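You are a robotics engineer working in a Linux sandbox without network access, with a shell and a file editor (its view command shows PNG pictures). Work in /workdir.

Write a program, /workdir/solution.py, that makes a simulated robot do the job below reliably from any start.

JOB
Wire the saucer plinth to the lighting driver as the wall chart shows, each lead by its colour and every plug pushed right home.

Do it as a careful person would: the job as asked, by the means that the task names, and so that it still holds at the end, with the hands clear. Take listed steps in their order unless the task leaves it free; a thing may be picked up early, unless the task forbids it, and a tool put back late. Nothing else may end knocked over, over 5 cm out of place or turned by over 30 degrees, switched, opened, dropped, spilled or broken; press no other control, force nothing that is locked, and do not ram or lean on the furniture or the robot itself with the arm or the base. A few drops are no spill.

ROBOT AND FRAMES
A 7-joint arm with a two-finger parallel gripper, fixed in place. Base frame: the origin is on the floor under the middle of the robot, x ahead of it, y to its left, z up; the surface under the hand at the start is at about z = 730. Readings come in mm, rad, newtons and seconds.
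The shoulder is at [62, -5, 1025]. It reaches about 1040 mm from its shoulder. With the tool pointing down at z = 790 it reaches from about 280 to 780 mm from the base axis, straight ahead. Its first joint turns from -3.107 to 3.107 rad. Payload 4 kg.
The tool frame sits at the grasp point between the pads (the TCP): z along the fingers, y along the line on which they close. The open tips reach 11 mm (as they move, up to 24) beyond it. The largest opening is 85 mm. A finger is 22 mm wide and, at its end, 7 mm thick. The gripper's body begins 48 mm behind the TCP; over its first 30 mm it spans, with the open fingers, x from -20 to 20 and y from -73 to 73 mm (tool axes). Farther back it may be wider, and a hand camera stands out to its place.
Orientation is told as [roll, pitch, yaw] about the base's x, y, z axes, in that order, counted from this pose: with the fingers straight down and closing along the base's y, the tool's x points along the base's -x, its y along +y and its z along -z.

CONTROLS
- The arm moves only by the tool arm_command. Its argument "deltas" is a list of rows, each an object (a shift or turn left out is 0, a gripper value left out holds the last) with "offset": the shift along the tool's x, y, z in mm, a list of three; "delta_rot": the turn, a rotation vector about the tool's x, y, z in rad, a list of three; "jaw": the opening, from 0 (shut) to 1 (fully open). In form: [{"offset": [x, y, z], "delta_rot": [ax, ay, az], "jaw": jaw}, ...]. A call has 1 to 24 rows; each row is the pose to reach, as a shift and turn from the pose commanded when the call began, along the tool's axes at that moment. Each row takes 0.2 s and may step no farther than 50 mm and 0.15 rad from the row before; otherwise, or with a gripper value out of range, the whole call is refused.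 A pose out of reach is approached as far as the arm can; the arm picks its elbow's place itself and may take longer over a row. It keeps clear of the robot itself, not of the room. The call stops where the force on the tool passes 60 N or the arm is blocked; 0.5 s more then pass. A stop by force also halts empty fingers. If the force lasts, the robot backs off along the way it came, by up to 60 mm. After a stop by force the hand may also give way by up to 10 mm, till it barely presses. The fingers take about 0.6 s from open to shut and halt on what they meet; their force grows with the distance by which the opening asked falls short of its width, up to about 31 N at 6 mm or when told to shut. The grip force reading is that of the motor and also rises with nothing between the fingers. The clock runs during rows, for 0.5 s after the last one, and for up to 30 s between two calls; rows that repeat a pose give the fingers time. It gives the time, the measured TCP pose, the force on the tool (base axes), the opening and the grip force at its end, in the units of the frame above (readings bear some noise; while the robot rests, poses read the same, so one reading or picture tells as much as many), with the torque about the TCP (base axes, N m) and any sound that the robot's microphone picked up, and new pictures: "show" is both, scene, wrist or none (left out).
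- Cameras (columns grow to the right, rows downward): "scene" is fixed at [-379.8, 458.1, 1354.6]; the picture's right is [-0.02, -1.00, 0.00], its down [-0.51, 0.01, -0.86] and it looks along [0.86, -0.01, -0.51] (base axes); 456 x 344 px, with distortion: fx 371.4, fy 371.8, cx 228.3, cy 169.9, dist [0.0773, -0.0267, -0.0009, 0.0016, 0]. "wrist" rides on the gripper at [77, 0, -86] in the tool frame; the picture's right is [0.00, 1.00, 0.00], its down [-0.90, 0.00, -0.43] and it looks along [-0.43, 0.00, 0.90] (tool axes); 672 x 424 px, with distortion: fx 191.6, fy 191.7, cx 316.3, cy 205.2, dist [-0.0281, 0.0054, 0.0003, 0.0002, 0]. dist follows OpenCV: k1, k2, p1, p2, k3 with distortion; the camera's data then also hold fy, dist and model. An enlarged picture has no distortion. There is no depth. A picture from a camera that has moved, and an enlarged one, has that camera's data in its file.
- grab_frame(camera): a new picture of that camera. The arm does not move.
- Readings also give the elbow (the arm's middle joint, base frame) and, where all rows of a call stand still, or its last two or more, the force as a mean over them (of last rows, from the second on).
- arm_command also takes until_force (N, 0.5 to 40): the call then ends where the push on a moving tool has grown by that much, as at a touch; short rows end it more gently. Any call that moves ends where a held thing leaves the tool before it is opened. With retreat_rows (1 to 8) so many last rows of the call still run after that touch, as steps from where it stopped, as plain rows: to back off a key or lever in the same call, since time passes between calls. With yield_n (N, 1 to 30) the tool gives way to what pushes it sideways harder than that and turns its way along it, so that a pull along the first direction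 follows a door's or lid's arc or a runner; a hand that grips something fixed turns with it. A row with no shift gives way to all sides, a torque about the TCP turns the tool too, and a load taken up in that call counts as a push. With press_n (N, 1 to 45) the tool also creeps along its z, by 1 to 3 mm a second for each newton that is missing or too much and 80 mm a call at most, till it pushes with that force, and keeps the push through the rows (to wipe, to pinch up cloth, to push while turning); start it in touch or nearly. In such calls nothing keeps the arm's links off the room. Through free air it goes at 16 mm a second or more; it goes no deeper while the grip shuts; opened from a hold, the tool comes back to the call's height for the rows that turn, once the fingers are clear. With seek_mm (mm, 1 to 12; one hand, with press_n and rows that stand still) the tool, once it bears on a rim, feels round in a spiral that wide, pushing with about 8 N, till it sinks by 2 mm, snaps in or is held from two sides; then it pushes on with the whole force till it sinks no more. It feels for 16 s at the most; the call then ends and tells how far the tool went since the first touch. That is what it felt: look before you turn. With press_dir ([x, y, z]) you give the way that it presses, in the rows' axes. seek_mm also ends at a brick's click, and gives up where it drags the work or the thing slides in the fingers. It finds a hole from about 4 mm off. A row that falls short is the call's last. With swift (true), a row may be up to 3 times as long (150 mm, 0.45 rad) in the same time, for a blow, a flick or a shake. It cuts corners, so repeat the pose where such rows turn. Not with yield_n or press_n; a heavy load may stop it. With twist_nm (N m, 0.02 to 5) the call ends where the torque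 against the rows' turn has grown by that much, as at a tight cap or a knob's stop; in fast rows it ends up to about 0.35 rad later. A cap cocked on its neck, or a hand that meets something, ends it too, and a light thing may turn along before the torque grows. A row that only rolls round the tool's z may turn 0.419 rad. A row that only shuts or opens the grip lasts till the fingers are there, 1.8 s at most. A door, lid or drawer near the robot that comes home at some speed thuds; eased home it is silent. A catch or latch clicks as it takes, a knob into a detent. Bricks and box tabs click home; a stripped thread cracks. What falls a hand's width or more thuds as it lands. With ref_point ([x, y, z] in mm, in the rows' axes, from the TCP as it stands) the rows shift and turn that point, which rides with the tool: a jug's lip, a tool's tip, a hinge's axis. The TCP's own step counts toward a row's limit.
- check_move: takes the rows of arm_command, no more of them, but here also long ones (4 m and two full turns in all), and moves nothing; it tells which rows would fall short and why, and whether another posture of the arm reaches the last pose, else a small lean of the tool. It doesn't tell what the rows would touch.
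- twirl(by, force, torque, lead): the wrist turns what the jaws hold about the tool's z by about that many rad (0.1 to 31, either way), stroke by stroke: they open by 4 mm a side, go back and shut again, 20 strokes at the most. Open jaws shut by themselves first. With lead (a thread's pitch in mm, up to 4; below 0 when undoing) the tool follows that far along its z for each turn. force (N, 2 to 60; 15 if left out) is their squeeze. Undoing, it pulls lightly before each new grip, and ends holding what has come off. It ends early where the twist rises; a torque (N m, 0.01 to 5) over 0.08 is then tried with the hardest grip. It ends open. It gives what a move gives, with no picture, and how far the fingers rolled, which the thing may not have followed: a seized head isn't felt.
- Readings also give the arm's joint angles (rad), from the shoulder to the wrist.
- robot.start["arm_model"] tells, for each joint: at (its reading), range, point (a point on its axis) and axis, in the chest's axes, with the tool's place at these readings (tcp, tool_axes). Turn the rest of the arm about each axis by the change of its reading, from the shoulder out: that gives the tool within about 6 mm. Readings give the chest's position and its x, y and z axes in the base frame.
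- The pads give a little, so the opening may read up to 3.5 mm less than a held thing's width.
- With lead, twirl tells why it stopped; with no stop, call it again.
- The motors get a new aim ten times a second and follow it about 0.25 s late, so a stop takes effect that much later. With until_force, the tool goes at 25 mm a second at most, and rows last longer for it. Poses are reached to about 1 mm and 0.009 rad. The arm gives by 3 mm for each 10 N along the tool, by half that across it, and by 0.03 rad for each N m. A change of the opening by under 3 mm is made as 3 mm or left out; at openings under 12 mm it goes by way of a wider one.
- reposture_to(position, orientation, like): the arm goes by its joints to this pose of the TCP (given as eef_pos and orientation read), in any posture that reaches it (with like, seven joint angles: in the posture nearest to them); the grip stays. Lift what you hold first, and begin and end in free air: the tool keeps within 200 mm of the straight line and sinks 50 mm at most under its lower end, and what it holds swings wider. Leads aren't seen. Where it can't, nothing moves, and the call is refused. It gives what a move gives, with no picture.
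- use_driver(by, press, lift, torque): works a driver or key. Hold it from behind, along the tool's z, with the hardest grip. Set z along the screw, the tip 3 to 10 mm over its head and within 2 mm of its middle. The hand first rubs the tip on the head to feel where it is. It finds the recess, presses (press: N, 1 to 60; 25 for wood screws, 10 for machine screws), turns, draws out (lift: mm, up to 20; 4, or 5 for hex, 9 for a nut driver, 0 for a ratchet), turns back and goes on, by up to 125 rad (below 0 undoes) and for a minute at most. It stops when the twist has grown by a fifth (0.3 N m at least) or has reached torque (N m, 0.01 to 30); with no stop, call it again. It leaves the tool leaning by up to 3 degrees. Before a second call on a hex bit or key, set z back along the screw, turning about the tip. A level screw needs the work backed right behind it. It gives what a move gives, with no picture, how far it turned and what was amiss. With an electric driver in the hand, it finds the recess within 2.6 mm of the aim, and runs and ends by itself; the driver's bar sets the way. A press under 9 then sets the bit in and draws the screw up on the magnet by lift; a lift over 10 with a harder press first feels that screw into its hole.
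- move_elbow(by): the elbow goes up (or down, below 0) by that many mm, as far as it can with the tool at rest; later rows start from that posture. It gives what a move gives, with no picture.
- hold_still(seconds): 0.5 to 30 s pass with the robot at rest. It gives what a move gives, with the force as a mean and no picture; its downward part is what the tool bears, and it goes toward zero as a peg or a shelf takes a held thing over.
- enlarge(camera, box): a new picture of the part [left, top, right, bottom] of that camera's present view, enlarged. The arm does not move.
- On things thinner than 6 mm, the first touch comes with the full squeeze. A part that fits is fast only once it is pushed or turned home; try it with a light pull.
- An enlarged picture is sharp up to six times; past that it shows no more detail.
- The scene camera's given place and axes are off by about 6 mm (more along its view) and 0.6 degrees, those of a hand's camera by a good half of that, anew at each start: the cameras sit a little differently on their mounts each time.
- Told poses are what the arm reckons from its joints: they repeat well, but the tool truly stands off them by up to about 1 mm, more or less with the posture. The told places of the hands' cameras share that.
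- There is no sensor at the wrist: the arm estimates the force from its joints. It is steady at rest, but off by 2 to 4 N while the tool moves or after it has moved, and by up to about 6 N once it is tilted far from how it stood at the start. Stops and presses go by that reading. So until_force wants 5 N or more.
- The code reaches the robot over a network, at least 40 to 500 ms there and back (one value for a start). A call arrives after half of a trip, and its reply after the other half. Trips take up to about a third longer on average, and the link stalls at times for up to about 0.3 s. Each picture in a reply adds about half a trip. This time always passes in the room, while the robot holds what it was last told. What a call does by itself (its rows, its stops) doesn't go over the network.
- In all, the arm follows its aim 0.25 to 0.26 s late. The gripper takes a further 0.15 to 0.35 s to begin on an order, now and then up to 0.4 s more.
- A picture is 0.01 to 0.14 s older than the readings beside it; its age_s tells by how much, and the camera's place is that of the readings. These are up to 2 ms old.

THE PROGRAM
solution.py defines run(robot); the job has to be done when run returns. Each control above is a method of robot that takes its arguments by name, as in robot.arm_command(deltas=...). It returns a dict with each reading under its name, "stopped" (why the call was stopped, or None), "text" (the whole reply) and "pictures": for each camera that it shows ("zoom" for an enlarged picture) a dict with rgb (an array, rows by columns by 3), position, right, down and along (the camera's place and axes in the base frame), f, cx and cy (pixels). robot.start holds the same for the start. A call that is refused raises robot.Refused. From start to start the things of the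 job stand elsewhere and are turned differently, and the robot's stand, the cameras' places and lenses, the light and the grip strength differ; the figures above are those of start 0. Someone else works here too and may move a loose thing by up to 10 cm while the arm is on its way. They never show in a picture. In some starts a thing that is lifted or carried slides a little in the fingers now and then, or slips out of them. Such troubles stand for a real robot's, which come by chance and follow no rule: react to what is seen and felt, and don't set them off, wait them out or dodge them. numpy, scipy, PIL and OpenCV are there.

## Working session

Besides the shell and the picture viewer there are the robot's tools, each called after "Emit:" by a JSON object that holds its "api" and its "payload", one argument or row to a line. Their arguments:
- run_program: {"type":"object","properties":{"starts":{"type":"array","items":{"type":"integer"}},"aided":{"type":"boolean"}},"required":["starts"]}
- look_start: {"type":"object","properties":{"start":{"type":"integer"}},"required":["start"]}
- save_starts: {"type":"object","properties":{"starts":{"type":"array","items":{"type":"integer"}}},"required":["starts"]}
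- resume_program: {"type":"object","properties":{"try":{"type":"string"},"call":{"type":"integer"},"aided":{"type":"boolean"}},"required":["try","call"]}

Start 0 reads:
time_s: 0.0
eef_pos: [448.5, 258.5, 1041.3]
orientation: [0.0, -0.002, 0.0]
force: [0.0, 0.0, 0.0]
ft_torque: [0.0, 0.0, 0.0]
gripper_width: 85.0
grasp_force: 0.0
joint angles: [0.391, 0.405, -0.295, 1.382, 0.119, 1.37, 2.454]
elbow: [213.8, 57.2, 1412.1]
chest position: [-0.1, -0.1, 1024.7]
chest axes: [[1.0, 0.0, 0.0], [0.0, 1.0, 0.0], [0.0, 0.0, 1.0]]
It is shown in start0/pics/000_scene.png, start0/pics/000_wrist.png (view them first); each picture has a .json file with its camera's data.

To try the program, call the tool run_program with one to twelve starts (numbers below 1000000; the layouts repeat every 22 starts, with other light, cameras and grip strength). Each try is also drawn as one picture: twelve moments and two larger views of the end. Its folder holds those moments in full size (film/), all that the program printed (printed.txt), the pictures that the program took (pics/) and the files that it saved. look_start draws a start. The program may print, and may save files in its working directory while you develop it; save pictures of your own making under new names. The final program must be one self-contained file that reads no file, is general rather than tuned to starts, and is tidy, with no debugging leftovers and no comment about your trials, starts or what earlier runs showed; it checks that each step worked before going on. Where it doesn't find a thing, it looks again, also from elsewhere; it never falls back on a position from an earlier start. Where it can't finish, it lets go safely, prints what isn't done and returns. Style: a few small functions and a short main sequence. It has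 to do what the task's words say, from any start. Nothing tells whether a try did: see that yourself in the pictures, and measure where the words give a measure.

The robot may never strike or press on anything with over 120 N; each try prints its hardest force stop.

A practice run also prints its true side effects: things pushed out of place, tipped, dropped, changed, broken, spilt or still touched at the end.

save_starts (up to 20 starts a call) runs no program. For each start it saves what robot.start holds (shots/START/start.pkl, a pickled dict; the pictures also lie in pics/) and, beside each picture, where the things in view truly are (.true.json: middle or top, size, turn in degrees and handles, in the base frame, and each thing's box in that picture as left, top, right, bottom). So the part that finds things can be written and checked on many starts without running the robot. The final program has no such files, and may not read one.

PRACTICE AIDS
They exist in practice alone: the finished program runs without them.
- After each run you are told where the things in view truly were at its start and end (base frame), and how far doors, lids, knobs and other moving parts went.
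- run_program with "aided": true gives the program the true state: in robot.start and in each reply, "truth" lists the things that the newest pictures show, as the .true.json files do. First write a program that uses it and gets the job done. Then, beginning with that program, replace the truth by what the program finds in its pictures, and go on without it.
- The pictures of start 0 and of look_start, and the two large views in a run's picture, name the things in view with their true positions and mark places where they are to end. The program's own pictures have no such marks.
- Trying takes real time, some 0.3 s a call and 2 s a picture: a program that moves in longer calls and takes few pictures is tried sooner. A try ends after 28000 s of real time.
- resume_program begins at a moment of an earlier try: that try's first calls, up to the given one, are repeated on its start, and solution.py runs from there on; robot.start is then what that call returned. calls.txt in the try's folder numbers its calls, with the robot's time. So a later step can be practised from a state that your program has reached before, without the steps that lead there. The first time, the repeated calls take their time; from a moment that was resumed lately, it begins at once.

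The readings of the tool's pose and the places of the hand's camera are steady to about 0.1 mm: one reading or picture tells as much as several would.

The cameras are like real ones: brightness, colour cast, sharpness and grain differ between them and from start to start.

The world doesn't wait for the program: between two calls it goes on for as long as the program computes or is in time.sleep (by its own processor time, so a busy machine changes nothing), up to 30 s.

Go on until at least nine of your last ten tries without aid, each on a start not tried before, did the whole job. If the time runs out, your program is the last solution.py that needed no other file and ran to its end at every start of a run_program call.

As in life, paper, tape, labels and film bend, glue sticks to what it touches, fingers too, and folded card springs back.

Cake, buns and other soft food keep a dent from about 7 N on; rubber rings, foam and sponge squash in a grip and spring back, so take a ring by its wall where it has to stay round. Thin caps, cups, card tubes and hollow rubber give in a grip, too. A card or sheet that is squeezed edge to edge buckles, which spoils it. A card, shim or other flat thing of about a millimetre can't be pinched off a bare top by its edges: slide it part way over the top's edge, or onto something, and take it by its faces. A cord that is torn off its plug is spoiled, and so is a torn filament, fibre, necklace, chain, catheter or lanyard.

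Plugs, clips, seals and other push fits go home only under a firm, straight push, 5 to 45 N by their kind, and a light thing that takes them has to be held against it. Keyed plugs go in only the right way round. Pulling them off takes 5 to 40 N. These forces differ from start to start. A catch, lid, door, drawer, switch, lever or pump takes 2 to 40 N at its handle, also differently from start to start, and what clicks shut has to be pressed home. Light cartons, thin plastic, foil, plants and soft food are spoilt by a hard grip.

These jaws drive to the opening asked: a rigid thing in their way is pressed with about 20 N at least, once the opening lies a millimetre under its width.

```bash
cd /workdir && ls -laR . | head -50 && cat start0/pics/*.json && nproc && free -g
```

```text
.:
total 16
drwxr-xr-x  4 agent agent 4096 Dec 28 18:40 .
drwxr-xr-x 22 root  root  4096 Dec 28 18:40 ..
drwxr-xr-x  2 agent agent 4096 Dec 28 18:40 pics
drwxr-xr-x  3 agent agent 4096 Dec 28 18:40 start0

./pics:
total 8
drwxr-xr-x 2 agent agent 4096 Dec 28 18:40 .
drwxr-xr-x 4 agent agent 4096 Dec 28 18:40 ..

./start0:
total 12
drwxr-xr-x 3 agent agent 4096 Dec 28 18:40 .
drwxr-xr-x 4 agent agent 4096 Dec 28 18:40 ..
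drwxr-xr-x 2 agent agent 4096 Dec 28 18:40 pics

./start0/pics:
total 680
drwxr-xr-x 2 agent agent   4096 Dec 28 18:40 .
drwxr-xr-x 3 agent agent   4096 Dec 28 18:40 ..
-rw-r--r-- 1 agent agent    277 Jan  1  1970 000_scene.json
-rw-r--r-- 1 agent agent 264095 Jan  1  1970 000_scene.png
-rw-r--r-- 1 agent agent    271 Jan  1  1970 000_wrist.json
-rw-r--r-- 1 agent agent 411791 Jan  1  1970 000_wrist.png
{"position": [-379.8, 458.1, 1354.6], "right": [-0.0171, -0.9999, 0.0], "down": [-0.5126, 0.0088, -0.8586], "along": [0.8585, -0.0147, -0.5127], "f": 371.4, "cx": 228.3, "cy": 169.9, "fy": 371.8, "dist": [0.0773, -0.0267, -0.0009, 0.0016, 0], "model": "radial", "age_s": 0.053}{"position": [371.3, 258.3, 1127.4], "right": [0.0006, 1.0, -0.0006], "down": [0.902, -0.0003, 0.4316], "along": [0.4316, -0.0009, -0.902], "f": 191.6, "cx": 316.3, "cy": 205.2, "fy": 191.7, "dist": [-0.0281, 0.0054, 0.0003, 0.0002, 0], "model": "radial", "age_s": 0.024}2
               total        used        free      shared  buff/cache   available
Mem:               3           0           3           0           0           3
Swap:              0           0           0
```

View /workdir/start0/pics/000_scene.png

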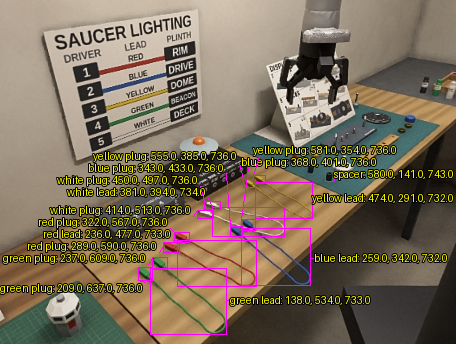

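View /workdir/start0/pics/000_wrist.png

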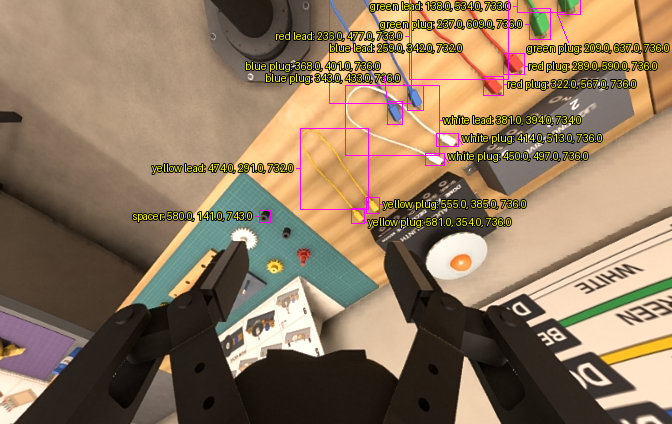

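Emit:
{"api": "save_starts", "payload": {
  "starts": [0,1,2,3,4,5,6,7,8,9,10,11,12,13,14,15,16,17,18,19]
}}

```text
shots/0: start.pkl, pics/000_scene.true.json, pics/000_wrist.true.json
shots/1: start.pkl, pics/000_scene.true.json, pics/000_wrist.true.json
shots/2: start.pkl, pics/000_scene.true.json, pics/000_wrist.true.json
shots/3: start.pkl, pics/000_scene.true.json, pics/000_wrist.true.json
shots/4: start.pkl, pics/000_scene.true.json, pics/000_wrist.true.json
shots/5: start.pkl, pics/000_scene.true.json, pics/000_wrist.true.json
shots/6: start.pkl, pics/000_scene.true.json, pics/000_wrist.true.json
shots/7: start.pkl, pics/000_scene.true.json, pics/000_wrist.true.json
shots/8: start.pkl, pics/000_scene.true.json, pics/000_wrist.true.json
shots/9: start.pkl, pics/000_scene.true.json, pics/000_wrist.true.json
shots/10: start.pkl, pics/000_scene.true.json, pics/000_wrist.true.json
shots/11: start.pkl, pics/000_scene.true.json, pics/000_wrist.true.json
shots/12: start.pkl, pics/000_scene.true.json, pics/000_wrist.true.json
shots/13: start.pkl, pics/000_scene.true.json, pics/000_wrist.true.json
shots/14: start.pkl, pics/000_scene.true.json, pics/000_wrist.true.json
shots/15: start.pkl, pics/000_scene.true.json, pics/000_wrist.true.json
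shots/16: start.pkl, pics/000_scene.true.json, pics/000_wrist.true.json
shots/17: start.pkl, pics/000_scene.true.json, pics/000_wrist.true.json
shots/18: start.pkl, pics/000_scene.true.json, pics/000_wrist.true.json
shots/19: start.pkl, pics/000_scene.true.json, pics/000_wrist.true.json
```

Emit:
{"api": "save_starts", "payload": {
  "starts": [20,21,22,23,24,25,44,45]
}}

```text
shots/20: start.pkl, pics/000_scene.true.json, pics/000_wrist.true.json
shots/21: start.pkl, pics/000_scene.true.json, pics/000_wrist.true.json
shots/22: start.pkl, pics/000_scene.true.json, pics/000_wrist.true.json
shots/23: start.pkl, pics/000_scene.true.json, pics/000_wrist.true.json
shots/24: start.pkl, pics/000_scene.true.json, pics/000_wrist.true.json
shots/25: start.pkl, pics/000_scene.true.json, pics/000_wrist.true.json
shots/44: start.pkl, pics/000_scene.true.json, pics/000_wrist.true.json
shots/45: start.pkl, pics/000_scene.true.json, pics/000_wrist.true.json
```

```bash
cd /workdir && ls -R shots/0 && cat shots/0/pics/000_scene.true.json && echo && cat shots/0/pics/000_wrist.true.json && python3 -c "
import pickle,sys,numpy,scipy,cv2,PIL
print(sys.version, numpy.__version__, scipy.__version__, cv2.__version__, PIL.__version__)
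d=pickle.load(open('shots/0/start.pkl','rb'))
for k,v in d.items():
    if k=='pictures':
        for c,p in v.items():
            print(c,{a:(b.shape if hasattr(b,'shape') else b) for a,b in p.items()})
    else: print(k,':',v)
"; fc-list | head -30; pip list 2>/dev/null
```

```text
shots/0:
pics
start.pkl

shots/0/pics:
000_scene.json
000_scene.png
000_scene.true.json
000_wrist.json
000_wrist.png
000_wrist.true.json
{"time_s": 0.0, "things": [{"name": "green lead", "centre": [138.0, 534.0, 733.0], "corners": [[65.0, 483.0, 732.0], [85.0, 462.0, 732.0], [223.0, 594.0, 736.0], [194.0, 621.0, 736.0]], "top_z": 737.0, "box": [150, 268, 226, 334]}, {"name": "green plug", "centre": [209.0, 637.0, 736.0], "size": [13.0, 13.0, 46.0], "yaw": -44.0, "tilt": 90, "foot_top_z": [730.0, 743.0], "box": [138, 267, 152, 280]}, {"name": "green plug", "centre": [237.0, 609.0, 736.0], "size": [13.0, 13.0, 46.0], "yaw": -44.0, "tilt": 90, "foot_top_z": [730.0, 743.0], "box": [152, 257, 167, 269]}, {"name": "red lead", "centre": [236.0, 477.0, 733.0], "corners": [[174.0, 414.0, 732.0], [201.0, 398.0, 732.0], [310.0, 550.0, 736.0], [277.0, 572.0, 736.0]], "top_z": 737.0, "box": [177, 240, 256, 286]}, {"name": "red plug", "centre": [289.0, 590.0, 736.0], "size": [13.0, 13.0, 46.0], "yaw": -34.0, "tilt": 90, "foot_top_z": [730.0, 743.0], "box": [163, 242, 179, 252]}, {"name": "red plug", "centre": [322.0, 567.0, 736.0], "size": [13.0, 13.0, 46.0], "yaw": -34.0, "tilt": 90, "foot_top_z": [730.0, 743.0], "box": [174, 232, 189, 242]}, {"name": "white lead", "centre": [381.0, 394.0, 734.0], "corners": [[326.0, 333.0, 735.0], [371.0, 314.0, 732.0], [442.0, 477.0, 736.0], [405.0, 493.0, 737.0]], "top_z": 739.0, "box": [212, 207, 284, 236]}, {"name": "white plug", "centre": [414.0, 513.0, 736.0], "size":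 [13.0, 13.0, 46.0], "yaw": -23.0, "tilt": 90, "foot_top_z": [730.0, 743.0], "box": [197, 210, 213, 218]}, {"name": "white plug", "centre": [450.0, 497.0, 736.0], "size": [13.0, 13.0, 46.0], "yaw": -23.0, "tilt": 90, "foot_top_z": [730.0, 743.0], "box": [204, 201, 220, 209]}, {"name": "blue lead", "centre": [259.0, 342.0, 732.0], "corners": [[196.0, 277.0, 728.0], [351.0, 388.0, 736.0], [327.0, 420.0, 736.0], [179.0, 301.0, 728.0]], "top_z": 737.0, "box": [241, 228, 310, 285]}, {"name": "blue plug", "centre": [343.0, 433.0, 736.0], "size": [13.0, 13.0, 46.0], "yaw": -52.0, "tilt": 90, "foot_top_z": [730.0, 743.0], "box": [230, 226, 242, 236]}, {"name": "blue plug", "centre": [368.0, 401.0, 736.0], "size": [13.0, 13.0, 46.0], "yaw": -52.0, "tilt": 90, "foot_top_z": [730.0, 743.0], "box": [241, 219, 255, 230]}, {"name": "yellow lead", "centre": [474.0, 291.0, 732.0], "corners": [[417.0, 226.0, 732.0], [564.0, 340.0, 736.0], [539.0, 371.0, 736.0], [398.0, 247.0, 732.0]], "top_z": 737.0, "box": [255, 182, 312, 218]}, {"name": "yellow plug", "centre": [555.0, 385.0, 736.0], "size": [13.0, 13.0, 46.0], "yaw": -50.0, "tilt": 90, "foot_top_z": [730.0, 743.0], "box": [243, 179, 255, 187]}, {"name": "yellow plug", "centre": [581.0, 354.0, 736.0], "size": [13.0, 13.0, 46.0], "yaw": -50.0, "tilt": 90, "foot_top_z": [730.0, 743.0], "box": [253, 175, 265, 183]}, {"name": "spacer", "centre": [580.0, 141.0, 743.0], "size": [18.0, 18.0, 23.0], "yaw": -45.0, "tilt": 0, "foot_top_z": [732.0, 755.0], "box": [325, 171, 333, 181]}]}
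{"time_s": 0.0, "things": [{"name": "green lead", "centre": [138.0, 534.0, 733.0], "corners": [[65.0, 483.0, 732.0], [85.0, 462.0, 732.0], [223.0, 594.0, 736.0], [194.0, 621.0, 736.0]], "top_z": 737.0, "box": [517, -18, 565, 12]}, {"name": "green plug", "centre": [209.0, 637.0, 736.0], "size": [13.0, 13.0, 46.0], "yaw": -44.0, "tilt": 90, "foot_top_z": [730.0, 743.0], "box": [557, -19, 580, 14]}, {"name": "green plug", "centre": [237.0, 609.0, 736.0], "size": [13.0, 13.0, 46.0], "yaw": -44.0, "tilt": 90, "foot_top_z": [730.0, 743.0], "box": [529, 8, 550, 39]}, {"name": "red lead", "centre": [236.0, 477.0, 733.0], "corners": [[174.0, 414.0, 732.0], [201.0, 398.0, 732.0], [310.0, 550.0, 736.0], [277.0, 572.0, 736.0]], "top_z": 737.0, "box": [409, -19, 508, 79]}, {"name": "red plug", "centre": [289.0, 590.0, 736.0], "size": [13.0, 13.0, 46.0], "yaw": -34.0, "tilt": 90, "foot_top_z": [730.0, 743.0], "box": [503, 53, 524, 74]}, {"name": "red plug", "centre": [322.0, 567.0, 736.0], "size": [13.0, 13.0, 46.0], "yaw": -34.0, "tilt": 90, "foot_top_z": [730.0, 743.0], "box": [483, 76, 503, 95]}, {"name": "white lead", "centre": [381.0, 394.0, 734.0], "corners": [[326.0, 333.0, 735.0], [371.0, 314.0, 732.0], [442.0, 477.0, 736.0], [405.0, 493.0, 737.0]], "top_z": 739.0, "box": [345, 85, 439, 155]}, {"name": "white plug", "centre": [414.0, 513.0, 736.0], "size": [13.0, 13.0, 46.0], "yaw": -23.0, "tilt": 90, "foot_top_z": [730.0, 743.0], "box": [436, 133, 458, 146]}, {"name": "white plug", "centre": [450.0, 497.0, 736.0], "size": [13.0, 13.0, 46.0], "yaw": -23.0, "tilt": 90, "foot_top_z": [730.0, 743.0], "box": [425, 153, 444, 165]}, {"name": "blue lead", "centre": [259.0, 342.0, 732.0], "corners": [[196.0, 277.0, 728.0], [351.0, 388.0, 736.0], [327.0, 420.0, 736.0], [179.0, 301.0, 728.0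]], "top_z": 737.0, "box": [329, -19, 411, 103]}, {"name": "blue plug", "centre": [343.0, 433.0, 736.0], "size": [13.0, 13.0, 46.0], "yaw": -52.0, "tilt": 90, "foot_top_z": [730.0, 743.0], "box": [407, 85, 423, 110]}, {"name": "blue plug", "centre": [368.0, 401.0, 736.0], "size": [13.0, 13.0, 46.0], "yaw": -52.0, "tilt": 90, "foot_top_z": [730.0, 743.0], "box": [387, 101, 402, 124]}, {"name": "yellow lead", "centre": [474.0, 291.0, 732.0], "corners": [[417.0, 226.0, 732.0], [564.0, 340.0, 736.0], [539.0, 371.0, 736.0], [398.0, 247.0, 732.0]], "top_z": 737.0, "box": [300, 128, 368, 209]}, {"name": "yellow plug", "centre": [555.0, 385.0, 736.0], "size": [13.0, 13.0, 46.0], "yaw": -50.0, "tilt": 90, "foot_top_z": [730.0, 743.0], "box": [366, 197, 379, 213]}, {"name": "yellow plug", "centre": [581.0, 354.0, 736.0], "size": [13.0, 13.0, 46.0], "yaw": -50.0, "tilt": 90, "foot_top_z": [730.0, 743.0], "box": [351, 208, 364, 223]}, {"name": "spacer", "centre": [580.0, 141.0, 743.0], "size": [18.0, 18.0, 23.0], "yaw": -45.0, "tilt": 0, "foot_top_z": [732.0, 755.0], "box": [259, 210, 270, 222]}]}3.13.15 (main, Aug  5 2026, 12:25:43) [GCC 15.3.0] 2.3.5 1.16.1 4.12.0 12.3.0
stopped : None
text : time_s: 0.0
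eef_pos: [448.5, 258.5, 1041.3]
orientation: [0.0, -0.002, 0.0]
force: [0.0, 0.0, 0.0]
ft_torque: [0.0, 0.0, 0.0]
gripper_width: 85.0
grasp_force: 0.0
joint angles: [0.391, 0.405, -0.295, 1.382, 0.119, 1.37, 2.454]
elbow: [213.8, 57.2, 1412.1]
chest position: [-0.1, -0.1, 1024.7]
chest axes: [[1.0, 0.0, 0.0], [0.0, 1.0, 0.0], [0.0, 0.0, 1.0]]
time_s : 0.0
eef_pos : [448.5, 258.5, 1041.3]
orientation : [0.0, -0.002, 0.0]
force : [0.0, 0.0, 0.0]
ft_torque : [0.0, 0.0, 0.0]
gripper_width : 85.0
grasp_force : 0.0
joint angles : [0.391, 0.405, -0.295, 1.382, 0.119, 1.37, 2.454]
elbow : [213.8, 57.2, 1412.1]
chest position : [-0.1, -0.1, 1024.7]
chest axes : [[1.0, 0.0, 0.0], [0.0, 1.0, 0.0], [0.0, 0.0, 1.0]]
scene {'position': (3,), 'right': (3,), 'down': (3,), 'along': (3,), 'f': 371.4, 'cx': 228.3, 'cy': 169.9, 'fy': 371.8, 'dist': (5,), 'model': 'radial', 'age_s': 0.053, 'rgb': (344, 456, 3)}
wrist {'position': (3,), 'right': (3,), 'down': (3,), 'along': (3,), 'f': 191.6, 'cx': 316.3, 'cy': 205.2, 'fy': 191.7, 'dist': (5,), 'model': 'radial', 'age_s': 0.024, 'rgb': (424, 672, 3)}
arm_model : {'at': [0.39148, 0.40544, -0.29531, 1.38178, 0.11816, 1.36991, 2.45358], 'range': [[-3.05433, 3.05433], [-2.19911, 2.19911], [-3.05433, 3.05433], [0.03491, 2.53073], [-3.05433, 3.05433], [-2.04204, 2.04204], [-3.05433, 3.05433]], 'point': [[60.0, 0.0, -128.4], [62.0, -5.0, 0.0], [141.2, 20.8, 193.3], [214.0, 57.4, 387.4], [368.0, 192.1, 346.8], [448.2, 258.1, 325.9], [448.3, 258.3, 158.4]], 'axis': [[0.0, 0.0, 1.0], [-0.3815, 0.9244, 0.0], [-0.3647, -0.1505, -0.9189], [-0.6122, 0.7823, 0.1148], [-0.7576, -0.622, 0.198], [-0.6346, 0.7728, -0.0006], [-0.0016, -0.0005, 1.0]], 'slides': [False, False, False, False, False, False, False], 'tcp': [448.5, 258.4, 16.4], 'tool_axes': [[-1.0, 0.0004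, -0.0016], [0.0004, 1.0, 0.0005], [0.0016, 0.0005, -1.0]]}bash: fc-list: command not found
```

```bash
cd /workdir && mkdir -p my && python3 -c "
import pickle,numpy as np,cv2
for part,ss in enumerate([range(0,12),range(12,24)]):
    ims=[]
    for s in ss:
        d=pickle.load(open(f'shots/{s}/start.pkl','rb'))
        im=d['pictures']['scene']['rgb'][:,:,::-1].copy()
        im=cv2.resize(im,(456,344))
        cv2.putText(im,str(s),(5,20),0,0.7,(0,0,255),2)
        ims.append(im)
    cv2.imwrite(f'my/scenes{part}.png',np.vstack([np.hstack(ims[i:i+4]) for i in range(0,12,4)]))
    ims=[]
    for s in ss:
        d=pickle.load(open(f'shots/{s}/start.pkl','rb'))
        im=d['pictures']['wrist']['rgb'][:,:,::-1].copy()
        print(s,im.shape,d['pictures']['scene']['rgb'].shape)
        im=cv2.resize(im,(672,424))
        cv2.putText(im,str(s),(5,20),0,0.7,(0,0,255),2)
        ims.append(im)
    cv2.imwrite(f'my/wrists{part}.png',np.vstack([np.hstack(ims[i:i+3]) for i in range(0,12,3)]))
"
```

```text
0 (424, 672, 3) (344, 456, 3)
1 (424, 672, 3) (344, 456, 3)
2 (424, 672, 3) (344, 456, 3)
3 (424, 672, 3) (344, 456, 3)
4 (424, 672, 3) (344, 456, 3)
5 (424, 672, 3) (344, 456, 3)
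6 (424, 672, 3) (344, 456, 3)
7 (424, 672, 3) (344, 456, 3)
8 (424, 672, 3) (344, 456, 3)
9 (424, 672, 3) (344, 456, 3)
10 (424, 672, 3) (344, 456, 3)
11 (424, 672, 3) (344, 456, 3)
12 (424, 672, 3) (344, 456, 3)
13 (424, 672, 3) (344, 456, 3)
14 (424, 672, 3) (344, 456, 3)
15 (424, 672, 3) (344, 456, 3)
16 (424, 672, 3) (344, 456, 3)
17 (424, 672, 3) (344, 456, 3)
18 (424, 672, 3) (344, 456, 3)
19 (424, 672, 3) (344, 456, 3)
20 (424, 672, 3) (344, 456, 3)
21 (424, 672, 3) (344, 456, 3)
22 (424, 672, 3) (344, 456, 3)
23 (424, 672, 3) (344, 456, 3)
```

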